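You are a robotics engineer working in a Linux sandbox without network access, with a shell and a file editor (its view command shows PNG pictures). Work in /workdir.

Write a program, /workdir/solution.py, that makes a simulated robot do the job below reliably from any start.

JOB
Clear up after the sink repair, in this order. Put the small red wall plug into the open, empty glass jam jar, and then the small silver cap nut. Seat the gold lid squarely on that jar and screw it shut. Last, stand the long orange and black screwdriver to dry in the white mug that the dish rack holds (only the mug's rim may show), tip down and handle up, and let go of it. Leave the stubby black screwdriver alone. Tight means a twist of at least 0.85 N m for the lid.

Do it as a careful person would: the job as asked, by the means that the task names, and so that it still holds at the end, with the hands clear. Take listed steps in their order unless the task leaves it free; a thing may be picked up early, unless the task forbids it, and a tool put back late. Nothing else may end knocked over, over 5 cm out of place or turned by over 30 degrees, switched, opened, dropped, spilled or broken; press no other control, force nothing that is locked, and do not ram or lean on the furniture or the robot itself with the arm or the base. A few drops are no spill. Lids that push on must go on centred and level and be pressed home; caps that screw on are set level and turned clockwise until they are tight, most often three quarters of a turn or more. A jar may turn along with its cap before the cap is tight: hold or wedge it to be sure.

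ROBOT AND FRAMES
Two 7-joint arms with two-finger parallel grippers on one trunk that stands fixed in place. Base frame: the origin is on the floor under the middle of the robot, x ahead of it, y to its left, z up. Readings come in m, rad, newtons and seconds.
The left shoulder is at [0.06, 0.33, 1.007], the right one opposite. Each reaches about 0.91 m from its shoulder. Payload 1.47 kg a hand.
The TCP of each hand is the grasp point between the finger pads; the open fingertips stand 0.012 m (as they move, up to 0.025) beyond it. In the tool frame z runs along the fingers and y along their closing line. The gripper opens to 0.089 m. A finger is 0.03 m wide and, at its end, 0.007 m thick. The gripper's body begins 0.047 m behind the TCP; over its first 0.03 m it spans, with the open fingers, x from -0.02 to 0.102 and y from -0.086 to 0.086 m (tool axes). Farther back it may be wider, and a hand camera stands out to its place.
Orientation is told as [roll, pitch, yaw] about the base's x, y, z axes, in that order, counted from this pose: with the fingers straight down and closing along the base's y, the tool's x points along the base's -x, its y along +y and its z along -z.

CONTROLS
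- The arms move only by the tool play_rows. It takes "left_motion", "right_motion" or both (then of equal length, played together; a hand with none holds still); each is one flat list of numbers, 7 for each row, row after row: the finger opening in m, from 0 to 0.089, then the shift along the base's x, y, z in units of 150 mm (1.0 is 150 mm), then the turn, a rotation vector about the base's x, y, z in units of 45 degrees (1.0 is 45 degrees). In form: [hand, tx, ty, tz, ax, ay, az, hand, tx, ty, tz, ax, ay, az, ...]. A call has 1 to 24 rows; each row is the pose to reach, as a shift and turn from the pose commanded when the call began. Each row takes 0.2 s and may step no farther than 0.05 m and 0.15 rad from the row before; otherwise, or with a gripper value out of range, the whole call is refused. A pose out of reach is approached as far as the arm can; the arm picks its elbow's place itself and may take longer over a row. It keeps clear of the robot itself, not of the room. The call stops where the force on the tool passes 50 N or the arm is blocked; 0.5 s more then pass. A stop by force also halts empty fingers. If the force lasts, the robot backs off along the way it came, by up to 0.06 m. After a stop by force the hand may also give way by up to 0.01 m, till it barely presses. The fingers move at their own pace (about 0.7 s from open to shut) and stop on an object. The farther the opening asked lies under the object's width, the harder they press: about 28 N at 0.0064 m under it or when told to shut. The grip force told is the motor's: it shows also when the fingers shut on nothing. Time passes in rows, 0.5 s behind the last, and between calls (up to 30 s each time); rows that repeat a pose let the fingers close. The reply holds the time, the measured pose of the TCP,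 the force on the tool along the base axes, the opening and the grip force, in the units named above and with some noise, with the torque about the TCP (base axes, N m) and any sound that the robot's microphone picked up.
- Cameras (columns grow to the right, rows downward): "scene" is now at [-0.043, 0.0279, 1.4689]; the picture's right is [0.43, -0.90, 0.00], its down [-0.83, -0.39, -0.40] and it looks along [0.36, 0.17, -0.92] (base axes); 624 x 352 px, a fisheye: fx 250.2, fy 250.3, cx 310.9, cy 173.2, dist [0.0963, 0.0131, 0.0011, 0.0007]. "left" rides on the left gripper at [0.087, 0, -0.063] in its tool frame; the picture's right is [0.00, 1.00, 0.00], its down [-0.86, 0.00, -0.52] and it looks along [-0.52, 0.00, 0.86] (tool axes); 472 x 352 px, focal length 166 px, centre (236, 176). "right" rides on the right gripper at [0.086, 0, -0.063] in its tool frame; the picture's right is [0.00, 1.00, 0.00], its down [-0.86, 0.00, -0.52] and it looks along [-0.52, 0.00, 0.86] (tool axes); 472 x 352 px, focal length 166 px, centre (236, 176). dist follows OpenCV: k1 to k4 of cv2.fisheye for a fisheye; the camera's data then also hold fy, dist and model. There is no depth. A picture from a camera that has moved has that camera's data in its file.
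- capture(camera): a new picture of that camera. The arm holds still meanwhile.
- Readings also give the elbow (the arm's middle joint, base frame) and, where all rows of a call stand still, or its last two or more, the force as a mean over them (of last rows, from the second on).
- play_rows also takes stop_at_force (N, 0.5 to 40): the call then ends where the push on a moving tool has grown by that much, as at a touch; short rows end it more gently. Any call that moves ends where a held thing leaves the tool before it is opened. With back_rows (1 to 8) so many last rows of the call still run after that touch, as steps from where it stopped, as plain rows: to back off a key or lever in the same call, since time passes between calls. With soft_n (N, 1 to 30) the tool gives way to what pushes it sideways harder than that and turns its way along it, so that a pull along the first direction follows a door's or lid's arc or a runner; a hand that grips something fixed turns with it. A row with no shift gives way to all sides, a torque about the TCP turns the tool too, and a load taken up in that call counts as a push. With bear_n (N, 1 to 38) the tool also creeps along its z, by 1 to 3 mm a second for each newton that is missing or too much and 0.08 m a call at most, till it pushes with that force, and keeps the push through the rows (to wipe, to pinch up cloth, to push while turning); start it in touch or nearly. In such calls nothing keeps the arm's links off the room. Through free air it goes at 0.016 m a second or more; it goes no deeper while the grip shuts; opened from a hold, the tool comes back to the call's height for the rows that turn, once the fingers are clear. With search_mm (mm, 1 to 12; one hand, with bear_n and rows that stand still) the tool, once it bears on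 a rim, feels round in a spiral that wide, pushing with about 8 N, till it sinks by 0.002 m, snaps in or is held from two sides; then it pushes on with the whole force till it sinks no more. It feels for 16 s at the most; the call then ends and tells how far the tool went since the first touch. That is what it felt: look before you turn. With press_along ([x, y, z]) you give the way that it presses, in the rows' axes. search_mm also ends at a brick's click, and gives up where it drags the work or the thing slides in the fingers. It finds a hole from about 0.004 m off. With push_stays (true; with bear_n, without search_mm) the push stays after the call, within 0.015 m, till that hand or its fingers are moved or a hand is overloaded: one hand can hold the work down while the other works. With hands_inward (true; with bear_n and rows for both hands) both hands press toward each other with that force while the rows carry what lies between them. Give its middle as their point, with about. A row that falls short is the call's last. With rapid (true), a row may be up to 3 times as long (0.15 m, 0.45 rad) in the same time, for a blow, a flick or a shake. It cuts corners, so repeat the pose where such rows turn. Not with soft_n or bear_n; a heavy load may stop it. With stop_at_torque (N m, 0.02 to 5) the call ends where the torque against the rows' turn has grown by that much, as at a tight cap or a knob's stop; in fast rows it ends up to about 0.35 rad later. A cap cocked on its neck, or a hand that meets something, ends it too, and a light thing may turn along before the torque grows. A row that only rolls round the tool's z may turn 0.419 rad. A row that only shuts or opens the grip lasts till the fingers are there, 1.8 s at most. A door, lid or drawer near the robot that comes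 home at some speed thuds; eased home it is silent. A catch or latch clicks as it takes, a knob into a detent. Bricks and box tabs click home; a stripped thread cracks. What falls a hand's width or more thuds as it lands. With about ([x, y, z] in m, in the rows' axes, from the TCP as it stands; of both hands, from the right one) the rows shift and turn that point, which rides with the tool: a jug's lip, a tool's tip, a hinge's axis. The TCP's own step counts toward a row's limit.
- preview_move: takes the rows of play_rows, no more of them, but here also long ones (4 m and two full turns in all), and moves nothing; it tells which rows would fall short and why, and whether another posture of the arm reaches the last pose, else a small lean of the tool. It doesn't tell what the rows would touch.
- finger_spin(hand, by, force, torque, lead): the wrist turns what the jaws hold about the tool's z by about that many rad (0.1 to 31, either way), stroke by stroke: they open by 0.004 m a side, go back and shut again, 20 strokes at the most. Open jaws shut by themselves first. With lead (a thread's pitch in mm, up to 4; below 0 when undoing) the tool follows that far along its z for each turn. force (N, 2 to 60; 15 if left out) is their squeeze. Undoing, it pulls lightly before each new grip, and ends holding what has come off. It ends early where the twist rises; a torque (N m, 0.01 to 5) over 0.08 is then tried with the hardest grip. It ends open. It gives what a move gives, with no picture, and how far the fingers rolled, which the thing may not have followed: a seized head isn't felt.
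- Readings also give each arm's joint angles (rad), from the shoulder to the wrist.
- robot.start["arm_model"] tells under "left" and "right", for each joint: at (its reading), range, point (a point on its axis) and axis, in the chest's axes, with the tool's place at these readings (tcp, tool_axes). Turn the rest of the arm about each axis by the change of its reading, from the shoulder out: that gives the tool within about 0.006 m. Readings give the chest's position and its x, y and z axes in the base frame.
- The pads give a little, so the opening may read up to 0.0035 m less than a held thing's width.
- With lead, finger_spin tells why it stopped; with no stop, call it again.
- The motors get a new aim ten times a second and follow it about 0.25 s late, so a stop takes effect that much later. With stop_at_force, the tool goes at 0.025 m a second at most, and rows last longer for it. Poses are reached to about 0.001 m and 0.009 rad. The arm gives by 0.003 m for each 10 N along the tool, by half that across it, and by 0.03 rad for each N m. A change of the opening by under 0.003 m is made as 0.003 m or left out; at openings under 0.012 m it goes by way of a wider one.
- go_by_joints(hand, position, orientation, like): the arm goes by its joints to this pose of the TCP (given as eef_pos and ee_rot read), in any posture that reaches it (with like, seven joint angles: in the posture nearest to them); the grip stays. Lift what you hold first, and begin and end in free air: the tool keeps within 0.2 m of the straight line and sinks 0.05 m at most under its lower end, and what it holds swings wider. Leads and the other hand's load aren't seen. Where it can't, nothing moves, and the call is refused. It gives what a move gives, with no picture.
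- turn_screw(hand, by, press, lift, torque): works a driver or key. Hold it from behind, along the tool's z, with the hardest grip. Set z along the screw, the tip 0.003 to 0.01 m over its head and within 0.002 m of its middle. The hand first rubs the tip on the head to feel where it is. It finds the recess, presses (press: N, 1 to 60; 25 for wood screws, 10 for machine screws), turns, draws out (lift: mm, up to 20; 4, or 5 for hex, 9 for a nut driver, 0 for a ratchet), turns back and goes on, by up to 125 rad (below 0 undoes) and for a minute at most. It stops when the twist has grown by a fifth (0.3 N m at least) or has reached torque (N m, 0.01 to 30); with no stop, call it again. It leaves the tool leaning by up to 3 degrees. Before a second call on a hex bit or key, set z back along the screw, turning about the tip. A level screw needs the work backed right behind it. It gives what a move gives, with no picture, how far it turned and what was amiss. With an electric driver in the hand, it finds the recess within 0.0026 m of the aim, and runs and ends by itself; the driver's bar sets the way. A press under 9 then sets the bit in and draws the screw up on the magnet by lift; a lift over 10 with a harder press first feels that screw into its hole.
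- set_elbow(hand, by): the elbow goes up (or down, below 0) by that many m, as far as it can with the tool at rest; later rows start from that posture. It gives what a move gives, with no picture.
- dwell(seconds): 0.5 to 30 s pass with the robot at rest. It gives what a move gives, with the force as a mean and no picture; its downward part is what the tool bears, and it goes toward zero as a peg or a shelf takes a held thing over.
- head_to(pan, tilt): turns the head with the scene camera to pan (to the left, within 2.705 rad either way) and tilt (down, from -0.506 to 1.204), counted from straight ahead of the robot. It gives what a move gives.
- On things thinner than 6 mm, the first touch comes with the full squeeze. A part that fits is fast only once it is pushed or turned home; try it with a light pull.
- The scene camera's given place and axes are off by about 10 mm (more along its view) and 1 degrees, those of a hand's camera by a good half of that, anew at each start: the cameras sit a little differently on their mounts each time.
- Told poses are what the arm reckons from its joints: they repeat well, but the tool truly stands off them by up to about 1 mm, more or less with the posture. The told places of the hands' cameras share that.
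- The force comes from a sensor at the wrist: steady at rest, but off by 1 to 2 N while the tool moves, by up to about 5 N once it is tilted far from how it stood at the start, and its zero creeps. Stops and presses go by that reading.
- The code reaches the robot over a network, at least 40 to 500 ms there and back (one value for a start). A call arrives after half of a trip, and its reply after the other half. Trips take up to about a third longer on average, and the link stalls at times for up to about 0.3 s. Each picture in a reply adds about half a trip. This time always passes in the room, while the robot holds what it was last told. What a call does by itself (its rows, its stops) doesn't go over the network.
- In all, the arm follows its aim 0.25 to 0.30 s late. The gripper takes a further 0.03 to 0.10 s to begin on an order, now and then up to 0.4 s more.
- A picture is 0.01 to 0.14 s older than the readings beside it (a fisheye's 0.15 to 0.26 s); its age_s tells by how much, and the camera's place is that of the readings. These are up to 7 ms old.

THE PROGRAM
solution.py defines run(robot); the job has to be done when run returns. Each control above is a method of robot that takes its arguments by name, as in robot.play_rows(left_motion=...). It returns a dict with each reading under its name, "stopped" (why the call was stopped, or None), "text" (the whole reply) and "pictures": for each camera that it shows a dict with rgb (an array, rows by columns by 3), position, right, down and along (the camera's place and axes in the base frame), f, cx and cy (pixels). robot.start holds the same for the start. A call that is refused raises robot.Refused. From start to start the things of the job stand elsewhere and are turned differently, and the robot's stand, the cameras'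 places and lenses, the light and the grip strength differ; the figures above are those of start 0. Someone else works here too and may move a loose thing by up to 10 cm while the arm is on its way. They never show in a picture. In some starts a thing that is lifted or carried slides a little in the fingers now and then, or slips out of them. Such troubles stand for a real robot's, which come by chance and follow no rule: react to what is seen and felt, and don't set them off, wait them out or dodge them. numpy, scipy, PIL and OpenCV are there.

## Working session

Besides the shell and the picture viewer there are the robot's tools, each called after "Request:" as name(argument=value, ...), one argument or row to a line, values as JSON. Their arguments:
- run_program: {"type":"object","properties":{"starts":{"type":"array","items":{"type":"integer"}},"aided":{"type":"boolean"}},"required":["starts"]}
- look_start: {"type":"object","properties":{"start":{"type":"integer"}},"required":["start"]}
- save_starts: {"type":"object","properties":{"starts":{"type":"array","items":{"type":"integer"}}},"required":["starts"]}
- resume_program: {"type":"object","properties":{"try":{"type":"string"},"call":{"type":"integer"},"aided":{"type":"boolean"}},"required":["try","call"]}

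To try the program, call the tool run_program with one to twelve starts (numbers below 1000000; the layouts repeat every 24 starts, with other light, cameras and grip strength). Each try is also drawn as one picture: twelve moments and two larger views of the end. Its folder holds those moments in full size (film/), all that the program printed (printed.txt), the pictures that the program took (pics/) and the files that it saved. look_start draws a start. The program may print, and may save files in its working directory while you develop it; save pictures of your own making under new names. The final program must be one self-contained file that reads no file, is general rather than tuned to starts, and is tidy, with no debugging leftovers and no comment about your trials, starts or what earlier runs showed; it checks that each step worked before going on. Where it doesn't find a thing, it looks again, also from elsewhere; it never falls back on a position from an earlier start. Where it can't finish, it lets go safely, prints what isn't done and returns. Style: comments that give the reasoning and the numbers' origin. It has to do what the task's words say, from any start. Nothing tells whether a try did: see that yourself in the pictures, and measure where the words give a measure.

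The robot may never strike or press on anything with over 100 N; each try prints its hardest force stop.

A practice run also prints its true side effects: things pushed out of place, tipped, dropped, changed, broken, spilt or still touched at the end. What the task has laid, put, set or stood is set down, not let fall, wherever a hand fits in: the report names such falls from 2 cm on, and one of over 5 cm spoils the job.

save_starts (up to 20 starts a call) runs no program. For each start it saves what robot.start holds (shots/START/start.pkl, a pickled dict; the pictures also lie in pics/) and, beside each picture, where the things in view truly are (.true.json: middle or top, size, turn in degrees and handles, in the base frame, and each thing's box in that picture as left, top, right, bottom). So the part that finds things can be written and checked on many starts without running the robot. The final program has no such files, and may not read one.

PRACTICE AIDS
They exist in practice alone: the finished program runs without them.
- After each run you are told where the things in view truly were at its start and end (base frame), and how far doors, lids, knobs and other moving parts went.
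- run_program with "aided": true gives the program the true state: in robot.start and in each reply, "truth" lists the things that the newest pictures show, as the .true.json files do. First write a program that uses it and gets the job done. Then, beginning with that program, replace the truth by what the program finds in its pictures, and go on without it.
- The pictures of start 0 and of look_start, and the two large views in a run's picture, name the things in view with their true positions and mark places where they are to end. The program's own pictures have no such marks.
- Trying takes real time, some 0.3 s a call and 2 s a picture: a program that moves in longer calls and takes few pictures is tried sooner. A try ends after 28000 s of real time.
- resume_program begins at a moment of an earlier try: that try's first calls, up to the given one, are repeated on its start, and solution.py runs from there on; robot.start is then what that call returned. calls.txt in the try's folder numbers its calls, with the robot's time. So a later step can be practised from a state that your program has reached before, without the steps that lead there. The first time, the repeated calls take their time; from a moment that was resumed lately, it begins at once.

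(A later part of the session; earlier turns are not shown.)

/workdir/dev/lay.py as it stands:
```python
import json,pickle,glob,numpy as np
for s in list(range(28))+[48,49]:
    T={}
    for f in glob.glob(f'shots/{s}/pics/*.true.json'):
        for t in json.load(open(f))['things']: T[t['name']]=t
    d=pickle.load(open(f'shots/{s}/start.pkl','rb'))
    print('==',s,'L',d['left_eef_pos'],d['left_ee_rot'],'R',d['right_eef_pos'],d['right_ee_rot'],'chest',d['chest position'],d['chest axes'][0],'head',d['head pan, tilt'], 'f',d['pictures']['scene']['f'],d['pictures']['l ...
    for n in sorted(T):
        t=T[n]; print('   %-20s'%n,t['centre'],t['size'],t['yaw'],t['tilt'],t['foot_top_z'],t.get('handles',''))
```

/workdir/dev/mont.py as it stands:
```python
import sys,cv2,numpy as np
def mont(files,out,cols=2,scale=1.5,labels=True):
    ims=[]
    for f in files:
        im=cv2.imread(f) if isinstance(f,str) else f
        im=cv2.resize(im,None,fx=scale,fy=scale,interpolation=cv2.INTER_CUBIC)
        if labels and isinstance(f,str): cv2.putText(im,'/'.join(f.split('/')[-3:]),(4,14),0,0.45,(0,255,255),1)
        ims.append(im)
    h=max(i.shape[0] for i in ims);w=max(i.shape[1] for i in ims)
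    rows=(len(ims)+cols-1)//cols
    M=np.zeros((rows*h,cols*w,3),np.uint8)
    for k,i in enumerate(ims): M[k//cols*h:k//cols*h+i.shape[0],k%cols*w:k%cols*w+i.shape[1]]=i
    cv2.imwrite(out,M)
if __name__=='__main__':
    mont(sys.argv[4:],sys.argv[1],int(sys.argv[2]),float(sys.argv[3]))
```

```bash
cd /workdir; python3 dev/lay.py; for r in 004 005 006 007 008 009; do echo "=== $r"; sed -n '/^def run/,$p' runs/${r}_start0/solution.py; done
```

```text
== 0 L [0.3555, 0.164, 1.2192] [-0.002, 0.0, 0.0] R [0.2963, -0.121, 1.2775] [0.002, 0.002, 0.0] chest [-0.0, -0.0, 1.007] [1.0, 0.0, 0.0] head [0.442, 1.155] f 250.2 166.4 166.4
   cap nut              [0.554, -0.064, 0.938] [0.017, 0.02, 0.016] -40.0 0 [0.93, 0.946] 
   cross screwdriver    [0.47, 0.19, 0.945] [0.204, 0.034, 0.031] 0.0 0 [0.93, 0.961] [[0.414, 0.19, 0.945]]
   empty jam jar        [0.394, -0.103, 0.979] [0.076, 0.076, 0.098] -117.0 0 [0.93, 1.028] 
   lid                  [0.47, 0.01, 0.937] [0.065, 0.064, 0.015] 0.0 0 [0.93, 0.945] 
   mug                  [0.737, 0.214, 1.005] [0.106, 0.089, 0.093] 100.0 0 [0.958, 1.051] [[0.765, 0.263, 1.011]]
   stubby screwdriver   [0.44, -0.26, 0.946] [0.095, 0.036, 0.033] 0.0 0 [0.93, 0.963] [[0.414, -0.26, 0.946]]
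   wall plug            [0.426, 0.092, 0.935] [0.009, 0.04, 0.01] -113.0 1 [0.929, 0.94] 
== 1 L [0.3095, 0.0843, 1.2439] [0.0, 0.0, 0.0] R [0.3541, -0.1664, 1.2188] [-0.002, 0.0, 0.004] chest [-0.0001, -0.0001, 1.0072] [1.0, 0.0, 0.0] head [0.019, 0.531] f 250.2 166.4 166.4
   cap nut              [0.651, -0.094, 0.938] [0.017, 0.02, 0.016] -164.0 0 [0.93, 0.946] 
   cross screwdriver    [0.535, 0.109, 0.945] [0.204, 0.034, 0.031] -96.0 0 [0.93, 0.961] [[0.541, 0.165, 0.945]]
   empty jam jar        [0.45, -0.238, 0.979] [0.076, 0.076, 0.098] 3.0 0 [0.93, 1.028] 
   lid                  [0.52, -0.04, 0.937] [0.065, 0.064, 0.015] 0.0 0 [0.93, 0.945] 
   stubby screwdriver   [0.49, -0.31, 0.946] [0.095, 0.036, 0.033] 0.0 0 [0.93, 0.963] [[0.464, -0.31, 0.946]]
   wall plug            [0.449, -0.007, 0.935] [0.009, 0.04, 0.01] 109.0 1 [0.929, 0.94] 
== 2 L [0.3875, 0.0554, 1.2538] [0.0, 0.0, -0.002] R [0.3076, -0.2427, 1.2843] [0.0, -0.002, 0.002] chest [-0.0, 0.0001, 1.0069] [1.0, 0.0, 0.0] head [-0.234, 0.902] f 250.2 166.4 166.4
   cap nut              [0.488, -0.007, 0.938] [0.017, 0.02, 0.016] 162.0 0 [0.93, 0.946] 
   cross screwdriver    [0.658, -0.017, 0.945] [0.204, 0.034, 0.031] -94.0 0 [0.93, 0.961] [[0.661, 0.039, 0.945]]
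   empty jam jar        [0.534, -0.262, 0.979] [0.076, 0.076, 0.098] 20.0 0 [0.93, 1.028] 
   lid                  [0.57, -0.09, 0.937] [0.065, 0.064, 0.015] 0.0 0 [0.93, 0.945] 
   stubby screwdriver   [0.54, -0.36, 0.946] [0.095, 0.036, 0.033] 0.0 0 [0.93, 0.963] [[0.514, -0.36, 0.946]]
   wall plug            [0.665, -0.168, 0.935] [0.009, 0.04, 0.01] -18.0 1 [0.929, 0.94] 
== 3 L [0.3101, 0.0789, 1.2495] [0.0, 0.0, 0.0] R [0.3311, -0.2088, 1.2616] [0.0, 0.0, 0.0] chest [-0.0, -0.0002, 1.007] [1.0, 0.0, 0.0] head [0.054, 0.468] f 250.2 166.4 166.4
   cap nut              [0.683, -0.123, 0.938] [0.017, 0.02, 0.016] -28.0 0 [0.93, 0.946] 
   cross screwdriver    [0.518, 0.112, 0.945] [0.204, 0.034, 0.031] 122.0 0 [0.93, 0.961] [[0.548, 0.064, 0.945]]
   empty jam jar        [0.507, -0.226, 0.979] [0.076, 0.076, 0.098] -136.0 0 [0.93, 1.028] 
   lid                  [0.57, -0.04, 0.937] [0.065, 0.064, 0.015] 0.0 0 [0.93, 0.945] 
   stubby screwdriver   [0.54, -0.31, 0.946] [0.095, 0.036, 0.033] 0.0 0 [0.93, 0.963] [[0.514, -0.31, 0.946]]
   wall plug            [0.49, -0.01, 0.935] [0.009, 0.04, 0.01] -113.0 1 [0.929, 0.94] 
== 4 L [0.3715, 0.1232, 1.219] [0.002, 0.0, -0.002] R [0.2745, -0.1654, 1.3033] [0.0, 0.0, -0.002] chest [0.0, 0.0001, 1.007] [1.0, 0.0, 0.0] head [-0.431, 0.541] f 250.2 166.4 166.4
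   cap nut              [0.653, 0.051, 0.938] [0.017, 0.02, 0.016] -152.0 0 [0.93, 0.946] 
   cross screwdriver    [0.574, 0.153, 0.945] [0.204, 0.034, 0.031] 165.0 0 [0.93, 0.961] [[0.629, 0.138, 0.945]]
   empty jam jar        [0.564, -0.176, 0.979] [0.076, 0.076, 0.098] -121.0 0 [0.93, 1.028] 
   lid                  [0.57, -0.04, 0.937] [0.065, 0.064, 0.015] 0.0 0 [0.93, 0.945] 
   wall plug            [0.48, -0.149, 0.935] [0.009, 0.04, 0.01] -100.0 1 [0.929, 0.94] 
== 5 L [0.2934, 0.1302, 1.2912] [0.0, 0.0, 0.002] R [0.3514, -0.1733, 1.2452] [0.0, 0.0, -0.002] chest [0.0, 0.0002, 1.0071] [1.0, 0.0, 0.0] head [0.075, 0.867] f 250.2 166.4 166.4
   cap nut              [0.586, 0.142, 0.938] [0.017, 0.02, 0.016] -27.0 0 [0.93, 0.946] 
   cross screwdriver    [0.43, 0.123, 0.945] [0.204, 0.034, 0.031] -81.0 0 [0.93, 0.961] [[0.421, 0.179, 0.945]]
   empty jam jar        [0.476, -0.216, 0.979] [0.076, 0.076, 0.098] 96.0 0 [0.93, 1.028] 
   lid                  [0.52, -0.04, 0.937] [0.065, 0.064, 0.015] 0.0 0 [0.93, 0.945] 
   stubby screwdriver   [0.49, -0.31, 0.946] [0.095, 0.036, 0.033] 0.0 0 [0.93, 0.963] [[0.464, -0.31, 0.946]]
   wall plug            [0.537, 0.035, 0.935] [0.009, 0.04, 0.01] -145.0 1 [0.929, 0.94] 
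== 6 L [0.3868, 0.0597, 1.2189] [0.0, 0.0, 0.0] R [0.3439, -0.188, 1.2189] [-0.002, 0.0, 0.0] chest [0.0001, -0.0, 1.007] [1.0, 0.0, 0.0] head [0.265, 0.862] f 250.2 166.4 166.4
   cap nut              [0.566, -0.16, 0.938] [0.017, 0.02, 0.016] 169.0 0 [0.93, 0.946] 
   cross screwdriver    [0.452, 0.105, 0.945] [0.204, 0.034, 0.031] 134.0 0 [0.93, 0.961] [[0.491, 0.064, 0.945]]
   dip bowl             [0.655, -0.355, 0.96] [0.14, 0.136, 0.053] 0.0 0 [0.933, 0.986] 
   dish rack            [0.782, 0.027, 1.025] [0.316, 0.42, 0.19] 0.0 0 [0.93, 1.12] 
   empty jam jar        [0.444, -0.218, 0.979] [0.076, 0.076, 0.098] -76.0 0 [0.93, 1.028] 
   lid                  [0.47, -0.09, 0.937] [0.065, 0.064, 0.015] 0.0 0 [0.93, 0.945] 
   mug                  [0.737, 0.114, 1.005] [0.106, 0.089, 0.093] 100.0 0 [0.958, 1.051] [[0.765, 0.163, 1.011]]
   stubby screwdriver   [0.44, -0.36, 0.946] [0.095, 0.036, 0.033] 0.0 0 [0.93, 0.963] [[0.414, -0.36, 0.946]]
   wall plug            [0.398, -0.042, 0.935] [0.009, 0.04, 0.01] -148.0 1 [0.929, 0.94] 
== 7 L [0.3054, 0.0951, 1.2844] [0.002, 0.0, -0.005] R [0.2776, -0.1617, 1.3038] [0.002, 0.0, 0.002] chest [0.0, -0.0001, 1.007] [1.0, 0.0, 0.0] head [-0.187, 0.984] f 250.2 166.4 166.4
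   cap nut              [0.5, 0.055, 0.938] [0.017, 0.02, 0.016] -49.0 0 [0.93, 0.946] 
   cross screwdriver    [0.57, 0.14, 0.945] [0.204, 0.034, 0.031] 0.0 0 [0.93, 0.961] [[0.514, 0.14, 0.945]]
   empty jam jar        [0.563, -0.198, 0.979] [0.076, 0.076, 0.098] 102.0 0 [0.93, 1.028] 
   wall plug            [0.469, -0.062, 0.935] [0.009, 0.04, 0.01] -147.0 1 [0.929, 0.94] 
== 8 L [0.3082, 0.0877, 1.2506] [0.0, 0.0, 0.0] R [0.3205, -0.2245, 1.2827] [0.0, -0.002, 0.0] chest [0.0, 0.0001, 1.007] [1.0, 0.0, 0.0] head [-0.141, 0.742] f 250.2 166.4 166.4
   cap nut              [0.646, -0.054, 0.938] [0.017, 0.02, 0.016] 9.0 0 [0.93, 0.946] 
   cross screwdriver    [0.478, 0.063, 0.945] [0.204, 0.034, 0.031] -87.0 0 [0.93, 0.961] [[0.474, 0.119, 0.945]]
   empty jam jar        [0.539, -0.281, 0.979] [0.076, 0.076, 0.098] 103.0 0 [0.93, 1.028] 
   lid                  [0.57, -0.09, 0.937] [0.065, 0.064, 0.015] 0.0 0 [0.93, 0.945] 
   stubby screwdriver   [0.54, -0.36, 0.946] [0.095, 0.036, 0.033] 0.0 0 [0.93, 0.963] [[0.514, -0.36, 0.946]]
   wall plug            [0.476, -0.175, 0.935] [0.009, 0.04, 0.01] -66.0 1 [0.929, 0.94] 
== 9 L [0.3042, 0.1005, 1.2878] [-0.002, 0.0, 0.0] R [0.3467, -0.183, 1.2481] [0.002, 0.002, 0.0] chest [-0.0001, 0.0001, 1.007] [1.0, 0.0, 0.0] head [-0.389, 0.675] f 250.2 166.4 166.4
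   cap nut              [0.519, 0.061, 0.938] [0.017, 0.02, 0.016] 66.0 0 [0.93, 0.946] 
   cross screwdriver    [0.52, 0.14, 0.945] [0.204, 0.034, 0.031] 0.0 0 [0.93, 0.961] [[0.464, 0.14, 0.945]]
   empty jam jar        [0.479, -0.179, 0.979] [0.076, 0.076, 0.098] 93.0 0 [0.93, 1.028] 
   lid                  [0.52, -0.04, 0.937] [0.065, 0.064, 0.015] 0.0 0 [0.93, 0.945] 
   stubby screwdriver   [0.49, -0.31, 0.946] [0.095, 0.036, 0.033] 0.0 0 [0.93, 0.963] [[0.464, -0.31, 0.946]]
   wall plug            [0.415, 0.033, 0.935] [0.009, 0.04, 0.01] 40.0 1 [0.929, 0.94] 
== 10 L [0.3075, 0.091, 1.2467] [0.0, 0.0, 0.0] R [0.2917, -0.1324, 1.2848] [0.0, 0.0, 0.0] chest [0.0, -0.0001, 1.0071] [1.0, 0.0, 0.0] head [0.312, 1.056] f 250.2 166.4 166.4
   cap nut              [0.599, 0.054, 0.938] [0.017, 0.02, 0.016] -65.0 0 [0.93, 0.946] 
   cross screwdriver    [0.531, 0.157, 0.945] [0.204, 0.034, 0.031] 8.0 0 [0.93, 0.961] [[0.475, 0.149, 0.945]]
   empty jam jar        [0.431, -0.165, 0.979] [0.076, 0.076, 0.098] 8.0 0 [0.93, 1.028] 
   lid                  [0.52, -0.04, 0.937] [0.065, 0.064, 0.015] 0.0 0 [0.93, 0.945] 
   stubby screwdriver   [0.49, -0.31, 0.946] [0.095, 0.036, 0.033] 0.0 0 [0.93, 0.963] [[0.464, -0.31, 0.946]]
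   wall plug            [0.464, -0.033, 0.935] [0.009, 0.04, 0.01] -169.0 1 [0.929, 0.94] 
== 11 L [0.2908, 0.5119, 1.2469] [0.0, 0.0, 0.0] R [0.3575, -0.1585, 1.2192] [0.0, 0.002, 0.0] chest [0.0, -0.0, 1.0071] [1.0, 0.0, 0.0] head [-0.148, 0.99] f 250.2 166.4 166.4
   cap nut              [0.465, -0.072, 0.938] [0.017, 0.02, 0.016] 91.0 0 [0.93, 0.946] 
   cross screwdriver    [0.504, 0.138, 0.945] [0.204, 0.034, 0.031] -1.0 0 [0.93, 0.961] [[0.448, 0.139, 0.945]]
   empty jam jar        [0.484, -0.208, 0.979] [0.076, 0.076, 0.098] -57.0 0 [0.93, 1.028] 
   lid                  [0.52, -0.04, 0.937] [0.065, 0.064, 0.015] 0.0 0 [0.93, 0.945] 
   stubby screwdriver   [0.49, -0.31, 0.946] [0.095, 0.036, 0.033] 0.0 0 [0.93, 0.963] [[0.464, -0.31, 0.946]]
   wall plug            [0.633, 0.087, 0.935] [0.009, 0.04, 0.01] -58.0 1 [0.929, 0.94] 
== 12 L [0.3778, 0.1022, 1.2187] [0.0, 0.0, 0.0] R [0.3209, -0.2241, 1.2634] [0.002, -0.002, 0.0] chest [0.0, 0.0001, 1.007] [1.0, 0.0, 0.0] head [-0.454, 0.796] f 250.2 166.4 166.4
   cap nut              [0.39, 0.02, 0.938] [0.017, 0.02, 0.016] 164.0 0 [0.93, 0.946] 
   cross screwdriver    [0.47, 0.14, 0.945] [0.204, 0.034, 0.031] 0.0 0 [0.93, 0.961] [[0.414, 0.14, 0.945]]
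   empty jam jar        [0.457, -0.198, 0.979] [0.076, 0.076, 0.098] 156.0 0 [0.93, 1.028] 
   lid                  [0.47, -0.04, 0.937] [0.065, 0.064, 0.015] 0.0 0 [0.93, 0.945] 
   mug                  [0.737, 0.164, 1.005] [0.106, 0.089, 0.093] 100.0 0 [0.958, 1.051] [[0.765, 0.213, 1.011]]
   stubby screwdriver   [0.44, -0.31, 0.946] [0.095, 0.036, 0.033] 0.0 0 [0.93, 0.963] [[0.414, -0.31, 0.946]]
   wall plug            [0.435, -0.121, 0.935] [0.009, 0.04, 0.01] 73.0 1 [0.929, 0.94] 
== 13 L [0.3665, 0.1381, 1.2189] [0.0, 0.0, 0.0] R [0.2915, -0.1341, 1.2742] [0.0, 0.0, -0.002] chest [0.0001, -0.0, 1.007] [1.0, 0.0, 0.0] head [0.337, 0.665] f 250.2 166.4 166.4
   cap nut              [0.588, -0.099, 0.938] [0.017, 0.02, 0.016] -31.0 0 [0.93, 0.946] 
   cross screwdriver    [0.533, 0.155, 0.945] [0.204, 0.034, 0.031] 164.0 0 [0.93, 0.961] [[0.587, 0.139, 0.945]]
   empty jam jar        [0.516, -0.209, 0.979] [0.076, 0.076, 0.098] -8.0 0 [0.93, 1.028] 
   lid                  [0.52, -0.04, 0.937] [0.065, 0.064, 0.015] 0.0 0 [0.93, 0.945] 
   stubby screwdriver   [0.49, -0.31, 0.946] [0.095, 0.036, 0.033] 0.0 0 [0.93, 0.963] [[0.464, -0.31, 0.946]]
   wall plug            [0.423, 0.072, 0.935] [0.009, 0.04, 0.01] -145.0 1 [0.929, 0.94] 
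== 14 L [0.3801, 0.0936, 1.2194] [-0.002, -0.002, -0.003] R [0.3382, -0.1977, 1.2421] [0.0, 0.0, 0.0] chest [-0.0, 0.0001, 1.0071] [1.0, 0.0, 0.0] head [0.353, 0.494] f 250.2 166.4 166.4
   cap nut              [0.443, 0.024, 0.938] [0.017, 0.02, 0.016] 156.0 0 [0.93, 0.946] 
   cross screwdriver    [0.592, 0.122, 0.945] [0.204, 0.034, 0.031] 114.0 0 [0.93, 0.961] [[0.615, 0.07, 0.945]]
   empty jam jar        [0.494, -0.191, 0.979] [0.076, 0.076, 0.098] -93.0 0 [0.93, 1.028] 
   lid                  [0.52, -0.04, 0.937] [0.065, 0.064, 0.015] 0.0 0 [0.93, 0.945] 
   stubby screwdriver   [0.49, -0.31, 0.946] [0.095, 0.036, 0.033] 0.0 0 [0.93, 0.963] [[0.464, -0.31, 0.946]]
   wall plug            [0.492, 0.052, 0.935] [0.009, 0.04, 0.01] 60.0 1 [0.929, 0.94] 
== 15 L [0.3082, 0.0874, 1.2887] [0.0, 0.0, -0.002] R [0.2853, -0.147, 1.3001] [0.0, 0.0, 0.0] chest [0.0, -0.0001, 1.007] [1.0, 0.0, 0.0] head [0.239, 0.421] f 250.2 166.4 166.4
   cross screwdriver    [0.57, 0.14, 0.945] [0.204, 0.034, 0.031] 0.0 0 [0.93, 0.961] [[0.514, 0.14, 0.945]]
   empty jam jar        [0.512, -0.219, 0.979] [0.076, 0.076, 0.098] 30.0 0 [0.93, 1.028] 
   wall plug            [0.596, -0.115, 0.935] [0.009, 0.04, 0.01] 148.0 1 [0.929, 0.94] 
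== 16 L [0.3723, 0.1246, 1.2192] [-0.004, -0.001, 0.002] R [0.3455, -0.1851, 1.2522] [0.0, -0.006, 0.0] chest [0.0001, -0.0001, 1.0072] [1.0, 0.0, 0.0] head [0.047, 0.534] f 250.2 166.4 166.4
   cap nut              [0.587, -0.122, 0.938] [0.017, 0.02, 0.016] -124.0 0 [0.93, 0.946] 
   cross screwdriver    [0.52, 0.14, 0.945] [0.204, 0.034, 0.031] 0.0 0 [0.93, 0.961] [[0.464, 0.14, 0.945]]
   empty jam jar        [0.481, -0.171, 0.979] [0.076, 0.076, 0.098] -28.0 0 [0.93, 1.028] 
   lid                  [0.52, -0.04, 0.937] [0.065, 0.064, 0.015] 0.0 0 [0.93, 0.945] 
   stubby screwdriver   [0.49, -0.31, 0.946] [0.095, 0.036, 0.033] 0.0 0 [0.93, 0.963] [[0.464, -0.31, 0.946]]
   wall plug            [0.53, 0.078, 0.935] [0.009, 0.04, 0.01] -70.0 1 [0.929, 0.94] 
== 17 L [0.3685, 0.1313, 1.2511] [0.0, 0.0, 0.0] R [0.333, -0.2063, 1.2778] [0.0, 0.0, 0.0] chest [-0.0, -0.0001, 1.0068] [1.0, 0.0, 0.0] head [0.25, 1.019] f 250.2 166.4 166.4
   cap nut              [0.515, -0.101, 0.938] [0.017, 0.02, 0.016] -19.0 0 [0.93, 0.946] 
   cross screwdriver    [0.52, 0.14, 0.945] [0.204, 0.034, 0.031] 0.0 0 [0.93, 0.961] [[0.464, 0.14, 0.945]]
   empty jam jar        [0.446, -0.178, 0.979] [0.076, 0.076, 0.098] 119.0 0 [0.93, 1.028] 
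   lid                  [0.52, -0.04, 0.937] [0.065, 0.064, 0.015] 0.0 0 [0.93, 0.945] 
   stubby screwdriver   [0.49, -0.31, 0.946] [0.095, 0.036, 0.033] 0.0 0 [0.93, 0.963] [[0.464, -0.31, 0.946]]
   wall plug            [0.451, 0.005, 0.935] [0.009, 0.04, 0.01] 22.0 1 [0.929, 0.94] 
== 18 L [0.3823, 0.0838, 1.2189] [0.0, 0.0, 0.0] R [0.3119, -0.2365, 1.2192] [0.0, 0.0, 0.0] chest [0.0002, 0.0001, 1.0068] [1.0, 0.0, 0.0] head [0.01, 0.539] f 250.2 166.4 166.4
   cap nut              [0.541, -0.126, 0.938] [0.017, 0.02, 0.016] -145.0 0 [0.93, 0.946] 
   cross screwdriver    [0.369, -0.102, 0.945] [0.204, 0.034, 0.031] 89.0 0 [0.93, 0.961] [[0.368, -0.158, 0.945]]
   dip bowl             [0.655, -0.355, 0.96] [0.14, 0.136, 0.053] 0.0 0 [0.933, 0.986] 
   empty jam jar        [0.446, -0.214, 0.979] [0.076, 0.076, 0.098] -174.0 0 [0.93, 1.028] 
   lid                  [0.47, -0.09, 0.937] [0.065, 0.064, 0.015] 0.0 0 [0.93, 0.945] 
   mug                  [0.737, 0.114, 1.005] [0.106, 0.089, 0.093] 100.0 0 [0.958, 1.051] [[0.765, 0.163, 1.011]]
   stubby screwdriver   [0.44, -0.36, 0.946] [0.095, 0.036, 0.033] 0.0 0 [0.93, 0.963] [[0.414, -0.36, 0.946]]
   wall plug            [0.382, 0.096, 0.935] [0.009, 0.04, 0.01] -147.0 1 [0.929, 0.94] 
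== 19 L [0.3668, 0.1371, 1.2183] [0.0, 0.0, 0.0] R [0.3302, -0.2098, 1.2183] [-0.003, 0.001, -0.004] chest [0.0, 0.0001, 1.0071] [1.0, 0.0, 0.0] head [-0.182, 0.436] f 250.2 166.4 166.4
   cap nut              [0.565, -0.087, 0.938] [0.017, 0.02, 0.016] 7.0 0 [0.93, 0.946] 
   cross screwdriver    [0.413, 0.132, 0.945] [0.204, 0.034, 0.031] -75.0 0 [0.93, 0.961] [[0.399, 0.187, 0.945]]
   dip bowl             [0.655, -0.305, 0.96] [0.14, 0.136, 0.053] 0.0 0 [0.933, 0.986] 
   empty jam jar        [0.465, -0.129, 0.979] [0.076, 0.076, 0.098] -87.0 0 [0.93, 1.028] 
   lid                  [0.47, -0.04, 0.937] [0.065, 0.064, 0.015] 0.0 0 [0.93, 0.945] 
   mug                  [0.737, 0.164, 1.005] [0.106, 0.089, 0.093] 100.0 0 [0.958, 1.051] [[0.765, 0.213, 1.011]]
   stubby screwdriver   [0.44, -0.31, 0.946] [0.095, 0.036, 0.033] 0.0 0 [0.93, 0.963] [[0.414, -0.31, 0.946]]
   wall plug            [0.393, -0.094, 0.935] [0.009, 0.04, 0.01] -55.0 1 [0.929, 0.94] 
== 20 L [0.3003, 0.1118, 1.2946] [0.0, 0.0, 0.0] R [0.3698, -0.1276, 1.2189] [0.0, 0.0, 0.002] chest [0.0, -0.0, 1.007] [1.0, 0.0, 0.0] head [-0.178, 1.089] f 250.2 166.4 166.4
   cap nut              [0.556, -0.07, 0.938] [0.017, 0.02, 0.016] -77.0 0 [0.93, 0.946] 
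   cross screwdriver    [0.489, 0.203, 0.945] [0.204, 0.034, 0.031] -166.0 0 [0.93, 0.961] [[0.544, 0.217, 0.945]]
   dip bowl             [0.705, -0.255, 0.96] [0.14, 0.136, 0.053] 0.0 0 [0.933, 0.986] 
   empty jam jar        [0.449, -0.171, 0.979] [0.076, 0.076, 0.098] -32.0 0 [0.93, 1.028] 
   lid                  [0.52, 0.01, 0.937] [0.065, 0.064, 0.015] 0.0 0 [0.93, 0.945] 
   stubby screwdriver   [0.49, -0.26, 0.946] [0.095, 0.036, 0.033] 0.0 0 [0.93, 0.963] [[0.464, -0.26, 0.946]]
   wall plug            [0.422, 0.134, 0.935] [0.009, 0.04, 0.01] -76.0 1 [0.929, 0.94] 
== 21 L [0.3575, 0.1592, 1.2189] [0.0, 0.002, 0.0] R [0.3571, -0.1609, 1.219] [0.0, 0.0, 0.0] chest [0.0, 0.0001, 1.0072] [1.0, 0.0, 0.0] head [-0.469, 0.969] f 250.2 166.4 166.4
   cap nut              [0.629, 0.072, 0.938] [0.017, 0.02, 0.016] 168.0 0 [0.93, 0.946] 
   cross screwdriver    [0.52, 0.14, 0.945] [0.204, 0.034, 0.031] 0.0 0 [0.93, 0.961] [[0.464, 0.14, 0.945]]
   empty jam jar        [0.512, -0.174, 0.979] [0.076, 0.076, 0.098] 15.0 0 [0.93, 1.028] 
   lid                  [0.52, -0.04, 0.937] [0.065, 0.064, 0.015] 0.0 0 [0.93, 0.945] 
   stubby screwdriver   [0.49, -0.31, 0.946] [0.095, 0.036, 0.033] 0.0 0 [0.93, 0.963] [[0.464, -0.31, 0.946]]
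   wall plug            [0.528, 0.03, 0.935] [0.009, 0.04, 0.01] -106.0 1 [0.929, 0.94] 
== 22 L [0.3035, 0.1026, 1.2985] [0.0, 0.0, 0.0] R [0.2993, -0.1139, 1.2917] [0.0, 0.0, 0.0] chest [0.0, 0.0, 1.0071] [1.0, 0.0, 0.0] head [-0.216, 0.656] f 250.2 166.4 166.4
   cap nut              [0.427, -0.001, 0.938] [0.017, 0.02, 0.016] 151.0 0 [0.93, 0.946] 
   cross screwdriver    [0.578, 0.148, 0.945] [0.204, 0.034, 0.031] 103.0 0 [0.93, 0.961] [[0.591, 0.093, 0.945]]
   empty jam jar        [0.487, -0.143, 0.979] [0.076, 0.076, 0.098] 130.0 0 [0.93, 1.028] 
   lid                  [0.52, -0.04, 0.937] [0.065, 0.064, 0.015] 0.0 0 [0.93, 0.945] 
   stubby screwdriver   [0.49, -0.31, 0.946] [0.095, 0.036, 0.033] 0.0 0 [0.93, 0.963] [[0.464, -0.31, 0.946]]
   wall plug            [0.583, -0.034, 0.935] [0.009, 0.04, 0.01] 139.0 1 [0.929, 0.94] 
== 23 L [0.3644, 0.1428, 1.2188] [0.0, 0.0, 0.0] R [0.2708, -0.1711, 1.3263] [0.0, 0.0, 0.002] chest [0.0001, 0.0001, 1.007] [1.0, 0.0, 0.0] head [0.033, 1.031] f 250.2 166.4 166.4
   cap nut              [0.609, -0.146, 0.938] [0.017, 0.02, 0.016] 103.0 0 [0.93, 0.946] 
   cross screwdriver    [0.594, 0.126, 0.945] [0.204, 0.034, 0.031] 121.0 0 [0.93, 0.961] [[0.623, 0.077, 0.945]]
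   empty jam jar        [0.482, -0.138, 0.979] [0.076, 0.076, 0.098] -116.0 0 [0.93, 1.028] 
   lid                  [0.52, -0.04, 0.937] [0.065, 0.064, 0.015] 0.0 0 [0.93, 0.945] 
   wall plug            [0.446, 0.041, 0.935] [0.009, 0.04, 0.01] 152.0 1 [0.929, 0.94] 
== 24 L [0.2929, 0.1293, 1.2997] [0.0, 0.0, 0.0] R [0.3051, -0.0976, 1.2808] [0.0, -0.002, -0.002] chest [0.0, -0.0001, 1.0069] [1.0, 0.0, 0.0] head [0.342, 0.515] f 250.2 166.4 166.4
   cap nut              [0.554, -0.064, 0.938] [0.017, 0.02, 0.016] -40.0 0 [0.93, 0.946] 
   cross screwdriver    [0.47, 0.19, 0.945] [0.204, 0.034, 0.031] 0.0 0 [0.93, 0.961] [[0.414, 0.19, 0.945]]
   empty jam jar        [0.394, -0.103, 0.979] [0.076, 0.076, 0.098] -117.0 0 [0.93, 1.028] 
   lid                  [0.47, 0.01, 0.937] [0.065, 0.064, 0.015] 0.0 0 [0.93, 0.945] 
   stubby screwdriver   [0.44, -0.26, 0.946] [0.095, 0.036, 0.033] 0.0 0 [0.93, 0.963] [[0.414, -0.26, 0.946]]
   wall plug            [0.426, 0.092, 0.935] [0.009, 0.04, 0.01] -113.0 1 [0.929, 0.94] 
== 25 L [0.3766, 0.1091, 1.219] [0.0, 0.0, 0.002] R [0.2848, -0.1472, 1.3112] [-0.002, 0.002, 0.0] chest [-0.0, 0.0002, 1.0068] [1.0, 0.0, 0.0] head [0.25, 0.559] f 250.2 166.4 166.4
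   cross screwdriver    [0.535, 0.109, 0.945] [0.204, 0.034, 0.031] -96.0 0 [0.93, 0.961] [[0.541, 0.165, 0.945]]
   empty jam jar        [0.45, -0.238, 0.979] [0.076, 0.076, 0.098] 3.0 0 [0.93, 1.028] 
   lid                  [0.52, -0.04, 0.937] [0.065, 0.064, 0.015] 0.0 0 [0.93, 0.945] 
   stubby screwdriver   [0.49, -0.31, 0.946] [0.095, 0.036, 0.033] 0.0 0 [0.93, 0.963] [[0.464, -0.31, 0.946]]
   wall plug            [0.449, -0.007, 0.935] [0.009, 0.04, 0.01] 109.0 1 [0.929, 0.94] 
== 26 L [0.3777, 0.1033, 1.2195] [0.0, 0.0, 0.0] R [0.2771, -0.1607, 1.2917] [0.0, 0.0, 0.002] chest [-0.0001, 0.0, 1.007] [1.0, 0.0, 0.0] head [-0.38, 0.988] f 250.2 166.4 166.4
   cap nut              [0.488, -0.007, 0.938] [0.017, 0.02, 0.016] 162.0 0 [0.93, 0.946] 
   cross screwdriver    [0.658, -0.017, 0.945] [0.204, 0.034, 0.031] -94.0 0 [0.93, 0.961] [[0.661, 0.039, 0.945]]
   empty jam jar        [0.534, -0.262, 0.979] [0.076, 0.076, 0.098] 20.0 0 [0.93, 1.028] 
   lid                  [0.57, -0.09, 0.937] [0.065, 0.064, 0.015] 0.0 0 [0.93, 0.945] 
== 27 L [0.3714, 0.1262, 1.2191] [-0.002, 0.0, 0.0] R [0.2644, -0.1804, 1.3155] [0.0, -0.002, 0.0] chest [-0.0002, 0.0001, 1.007] [1.0, 0.0, 0.0] head [-0.18, 0.911] f 250.2 166.4 166.4
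   cross screwdriver    [0.518, 0.112, 0.945] [0.204, 0.034, 0.031] 122.0 0 [0.93, 0.961] [[0.548, 0.064, 0.945]]
   empty jam jar        [0.507, -0.226, 0.979] [0.076, 0.076, 0.098] -136.0 0 [0.93, 1.028] 
   lid                  [0.57, -0.04, 0.937] [0.065, 0.064, 0.015] 0.0 0 [0.93, 0.945] 
   wall plug            [0.49, -0.01, 0.935] [0.009, 0.04, 0.01] -113.0 1 [0.929, 0.94] 
== 48 L [0.3651, 0.1414, 1.2191] [0.0, 0.0, 0.0] R [0.287, -0.1422, 1.2769] [0.002, -0.002, 0.0] chest [0.0001, 0.0001, 1.0071] [1.0, 0.0, 0.0] head [-0.447, 0.878] f 250.2 166.4 166.4
   cap nut              [0.554, -0.064, 0.938] [0.017, 0.02, 0.016] -40.0 0 [0.93, 0.946] 
   cross screwdriver    [0.47, 0.19, 0.945] [0.204, 0.034, 0.031] 0.0 0 [0.93, 0.961] [[0.414, 0.19, 0.945]]
   empty jam jar        [0.394, -0.103, 0.979] [0.076, 0.076, 0.098] -117.0 0 [0.93, 1.028] 
   lid                  [0.47, 0.01, 0.937] [0.065, 0.064, 0.015] 0.0 0 [0.93, 0.945] 
   mug                  [0.737, 0.214, 1.005] [0.106, 0.089, 0.093] 100.0 0 [0.958, 1.051] [[0.765, 0.263, 1.011]]
   stubby screwdriver   [0.44, -0.26, 0.946] [0.095, 0.036, 0.033] 0.0 0 [0.93, 0.963] [[0.414, -0.26, 0.946]]
   wall plug            [0.426, 0.092, 0.935] [0.009, 0.04, 0.01] -113.0 1 [0.929, 0.94] 
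== 49 L [0.3715, 0.1233, 1.2479] [0.0, 0.0, 0.0] R [0.2636, -0.1819, 1.3204] [-0.001, 0.0, 0.0] chest [-0.0002, 0.0001, 1.0071] [1.0, 0.0, 0.0] head [-0.058, 1.035] f 250.2 166.4 166.4
   cap nut              [0.651, -0.094, 0.938] [0.017, 0.02, 0.016] -164.0 0 [0.93, 0.946] 
   cross screwdriver    [0.535, 0.109, 0.945] [0.204, 0.034, 0.031] -96.0 0 [0.93, 0.961] [[0.541, 0.165, 0.945]]
   empty jam jar        [0.45, -0.238, 0.979] [0.076, 0.076, 0.098] 3.0 0 [0.93, 1.028] 
   lid                  [0.52, -0.04, 0.937] [0.065, 0.064, 0.015] 0.0 0 [0.93, 0.945] 
   wall plug            [0.449, -0.007, 0.935] [0.009, 0.04, 0.01] 109.0 1 [0.929, 0.94] 
=== 004
def run(robot):
    b=Bot(robot)
    b.move('left',[0.25,0.5,1.25],R0)
    b.move('right',[0.25,-0.5,1.25],R0)
    robot.head_to(pan=0.0,tilt=0.65); b.cap('scene','s')
    for h,s in(('left',1),('right',-1)):
        for p,R in [([0.47,0.1*s,1.2],T(0,-0.35)),([0.5,0.03*s,1.13],T(0,0.1)),([0.45,0.1*s,1.13],T(0.9*s,-0.2)),([0.45,0.0,1.14],T(1.7*s,0.1)),([0.47,0.0,1.14],T(2.6*s,-0.2)),([0.45,0.12*s,1.13],T(0,-0.1,-0.4*s))]:
            b.move(h,p,R,hold=1); b.cap(h,'cal')
        if h=='left':
            for p,R in [([0.5,0.2,1.25],T(0,0.5)),([0.5,0.1,1.25],T(0,1.0)),([0.45,0.3,1.25],T(-0.3,1.1)),([0.55,0.2,1.25],T(0,0.0)),([0.68,0.2,1.22],T(0,0.8))]:
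                b.move(h,p,R,hold=1); b.cap(h,'env')
            b.cap('scene','s')
            b.move(h,[0.5,0.2,1.22],T(0,0.8))
        b.move(h,[0.25,0.5*s,1.25],R0)
    # the hands look at each other
    b.move('right',[0.42,-0.12,1.2],T(0,0)); 
    b.move('left',[0.42,0.12,1.25],T(0,0)); 
    b.move('left',[0.42,0.05,1.25],T(0,0.5,-1.3)); b.cap('left','hand')
    b.move('right',[0.42,-0.12,1.2],T(-1.57,0)); b.cap('left','hand')
    b.move('right',[0.42,-0.12,1.2],T(-1.57,0),g=0.009,hold=5); b.cap('left','hand'); b.cap('right','hand')
    b.move('right',[0.42,-0.12,1.2],T(-3.14,0)); b.cap('left','hand'); b.cap('scene','hand')
    b.save()
=== 005
def run(robot):
    b=Bot(robot); h='right'; top=0.93
    robot.head_to(pan=0.0,tilt=0.75)
    b.go('left',[0.3,0.4,1.2],R0)
    jar=np.array(b.T['empty jam jar']['centre'])
    for name,w in(('wall plug',0.009),('cap nut',0.017)):
        t=b.T[name]; c=np.array(t['centre']); yaw=np.radians(t['yaw'])
        if name=='wall plug': yaw+=np.pi/2
        else: yaw+=0
        R=T(yaw)
        b.go(h,[c[0],c[1],1.06],R); b.move(h,g=w+0.02); b.cap(h)
        b.move(h,[c[0],c[1],top+0.025+0.01],hold=1)
        b.move(h,[c[0],c[1],top+0.025-0.005],step=0.002,stop_at_force=4)
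        b.by(h,UP*0.002)
        b.move(h,g=0); b.cap(h)
        b.move(h,[c[0],c[1],1.09]); b.cap(h); b.tr(name)
        b.go(h,[jar[0],jar[1],1.09],T(0)); b.cap(h); b.tr(name)
        b.move(h,[jar[0],jar[1],1.055],hold=1)
        b.move(h,[jar[0],jar[1],0.975],step=0.004,stop_at_force=3); b.cap(h); b.cap('scene'); b.tr(name,'empty jam jar')
        b.by(h,UP*0.005)
        b.move(h,g=w+0.004,hold=3); b.cap(h); b.tr(name,'empty jam jar')
        b.move(h,[jar[0],jar[1],1.09]); b.cap(h); b.tr(name,'empty jam jar')
    b.save()
=== 006
def run(robot):
    b=Bot(robot); h='right'; top=0.93
    b.grip['right']=0.02
    jar=np.array([0.394,-0.1035,0.98]); c=np.array([0.47,0.01,0.9])
    b.go(h,[c[0],c[1],1.08],R0); b.move(h,g=0.085); b.cap(h)
    b.move(h,[c[0],c[1],top+tip(0.065)+0.002],hold=1); b.cap(h)
    b.move(h,g=0); b.cap(h); b.tr('lid')
    b.move(h,[c[0],c[1],1.1]); b.cap(h); b.tr('lid')
    psi=-0.9
    Rl=T(psi+np.pi-2*np.pi)   # camera away from the holder
    b.go(h,[jar[0]+0.04,jar[1]-0.06,1.14],Rl); b.cap(h); b.tr('lid')
    R=T(psi,np.pi/2-0.05)@FLIP; z=R[:,2]
    b.go('left',jar-0.09*z+UP*0.1,R)
    b.move('left',jar-0.075*z,hold=1); b.cap('left')
    b.move('left',jar-0.004*z,step=0.02,hold=1); b.cap('left'); b.cap('scene')
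    b.move('left',g=0); b.cap('left'); b.cap(h); b.tr('empty jam jar')
    b.move(h,[jar[0],jar[1],1.12],hold=1); b.cap(h); b.cap('left')
    b.move(h,[jar[0],jar[1],1.06],hold=1); b.cap(h); b.cap('left'); b.cap('scene'); b.tr('lid','empty jam jar')
    b.move(h,[jar[0],jar[1],1.025],step=0.003,stop_at_force=5); b.cap(h); b.cap('left'); b.tr('lid','empty jam jar')
    b.save()
=== 007
def run(robot):
    b=Bot(robot); h='right'; top=0.93
    b.grip['right']=0; b.grip['left']=0
    b.move(h,hold=3,bear_n=8); b.cap('left'); b.tr('lid','empty jam jar')
    psi=-0.9-np.pi
    for k in range(7):
        for a in ((-0.4,-0.8) if k==0 else (0,-0.8)):
            r=b.move(h,R=T(psi+a),astep=0.1,bear_n=8,stop_at_torque=0.95); print('   left',r['left_force'],r['left_moment'],r['left_ee_rot']); b.cap('left'); b.tr('lid','empty jam jar')
            if r['stopped']: break
        if r['stopped']: break
        b.move(h,g=0.08); b.move(h,R=T(psi+0.8),astep=0.35); b.move(h,g=0)
    b.move(h,g=0.085); b.by(h,UP*0.1); b.cap('left');b.tr('lid','empty jam jar')
    b.move('left',g=0.089); b.by('left',-0.08*b.cmd['left'][1][:,2]); b.cap('left');b.tr('lid','empty jam jar')
    b.save()
=== 008
def run(robot):
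    b=Bot(robot); h='left'; top=0.93
    robot.head_to(pan=0.2,tilt=0.6)
    b.go('right',[0.35,-0.35,1.2],R0)
    pit=0.17
    R=T(0,pit); g=np.array([0.368+0.04,0.19,0.9455])
    p=g-R[:,2]*0.013
    b.go(h,p+UP*0.1,R); b.move(h,g=0.06); b.cap(h)
    b.move(h,p,hold=1); b.move(h,g=0); b.cap(h); b.tr('cross screwdriver')
    tipT=R.T@(np.array([0.572,0.19,0.9455])-p); dT=R.T@np.array([1,0,0.])
    b.by(h,UP*0.2); b.cap(h); b.tr('cross screwdriver')
    mug=np.array([0.733,0.199,1.051]); az=-0.7
    def at(tipP,lean):
        R=T(az,np.pi/2-pit-lean)@FLIP
        return tipP-R@tipT,R
    u=np.array([np.cos(az),np.sin(az),0])
    p,R=at(np.array([0.55,0.25,1.12]),0); print(R@dT)
    b.go(h,p,R,q3s=(-0.6,-0.9,-1.2,0.6)); b.cap(h); b.cap('scene'); b.tr('cross screwdriver')
    t0=mug+u*0.012
    b.move(h,*at(t0+UP*0.06,0),hold=1); b.cap(h); b.cap('scene'); b.tr('cross screwdriver')
    b.move(h,*at(t0-UP*0.07,0.05),hold=1); b.cap(h); b.cap('scene'); b.tr('cross screwdriver')
    b.move(h,*at(t0-UP*0.1,0.05),step=0.003,stop_at_force=3); b.cap(h); b.cap('scene'); b.tr('cross screwdriver','mug')
    p,R=b.pose(h); tp=p+R@tipT; print('tip',tp)
    b.move(h,*at(tp+UP*0.001,0.35),astep=0.02,stop_at_force=1.5); b.cap(h); b.cap('scene'); b.tr('cross screwdriver','mug')
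    b.move(h,g=0.036); b.cap(h); b.tr('cross screwdriver','mug')
    b.move(h,g=0.05); b.cap(h); b.tr('cross screwdriver','mug')
    b.by(h,-0.08*b.cmd[h][1][:,2],step=0.02); b.cap(h); b.cap('scene'); b.tr('cross screwdriver','mug')
    robot.dwell(seconds=10); b.cap(h); b.tr('cross screwdriver','mug')
    b.save()
=== 009
def run(robot):
    b=Bot(robot); h='left'; top=0.93; b.grip[h]=0
    pit=0.17
    R=T(0,pit); g=np.array([0.368+0.04,0.19,0.9455]); p=g-R[:,2]*0.013
    tipT=R.T@(np.array([0.572,0.19,0.9455])-p)
    mug=np.array([0.735,0.2,1.051]); az=-0.7
    def at(tipP,lean):
        R=rot('y',-lean)@T(az,np.pi/2-pit)@FLIP
        return tipP-R@tipT,R
    lean=np.radians(LEAN); x=0.682+0.1185*np.tan(lean)+0.023/np.cos(lean)
    t0=np.array([x,mug[1],1.051]); print('tip x rel',x-mug[0])
    b.move(h,*at(t0+UP*0.05+[0.005,0,0],0),hold=1)
    b.move(h,*at(t0-UP*0.07,lean*0.6),hold=1)
    b.move(h,*at(t0-UP*0.083,lean),hold=3)
    b.by(h,[-0.012,0,0],step=0.001,stop_at_force=2); b.cap(h); b.tr('cross screwdriver')
    b.by(h,[0.001,0,0]); 
    b.by(h,-UP*0.015,step=0.002,stop_at_force=3); b.cap(h); b.tr('cross screwdriver')
    p,R=b.pose(h); tp=p+R@tipT; print('tip',tp)
    b.move(h,g=0.038); b.cap(h); b.tr('cross screwdriver')
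    b.move(h,g=0.055); b.cap(h); b.tr('cross screwdriver')
    b.by(h,-0.08*b.cmd[h][1][:,2]+0.01*UP,step=0.02); b.cap(h); b.tr('cross screwdriver')
    robot.dwell(seconds=20); b.cap(h); b.tr('cross screwdriver','mug')
```

```bash
cd /workdir; ls runs/004_start0/pics | head -50; python3 dev/mont.py /tmp/m.png 3 1.3 $(ls runs/004_start0/pics/*.png | sed -n 1,12p)
```

```text
000_left.json
000_left.png
000_right.json
000_right.png
000_scene.json
000_scene.png
005_scene.json
005_scene.png
007_left.json
007_left.png
009_left.json
009_left.png
012_left.json
012_left.png
014_left.json
014_left.png
017_left.json
017_left.png
020_left.json
020_left.png
022_left.json
022_left.png
024_left.json
024_left.png
027_left.json
027_left.png
029_left.json
029_left.png
032_left.json
032_left.png
033_scene.json
033_scene.png
038_right.json
038_right.png
040_right.json
040_right.png
043_right.json
043_right.png
045_right.json
045_right.png
048_right.json
048_right.png
050_right.json
050_right.png
057_left.json
057_left.png
059_left.json
059_left.png
062_left.json
062_left.png
```

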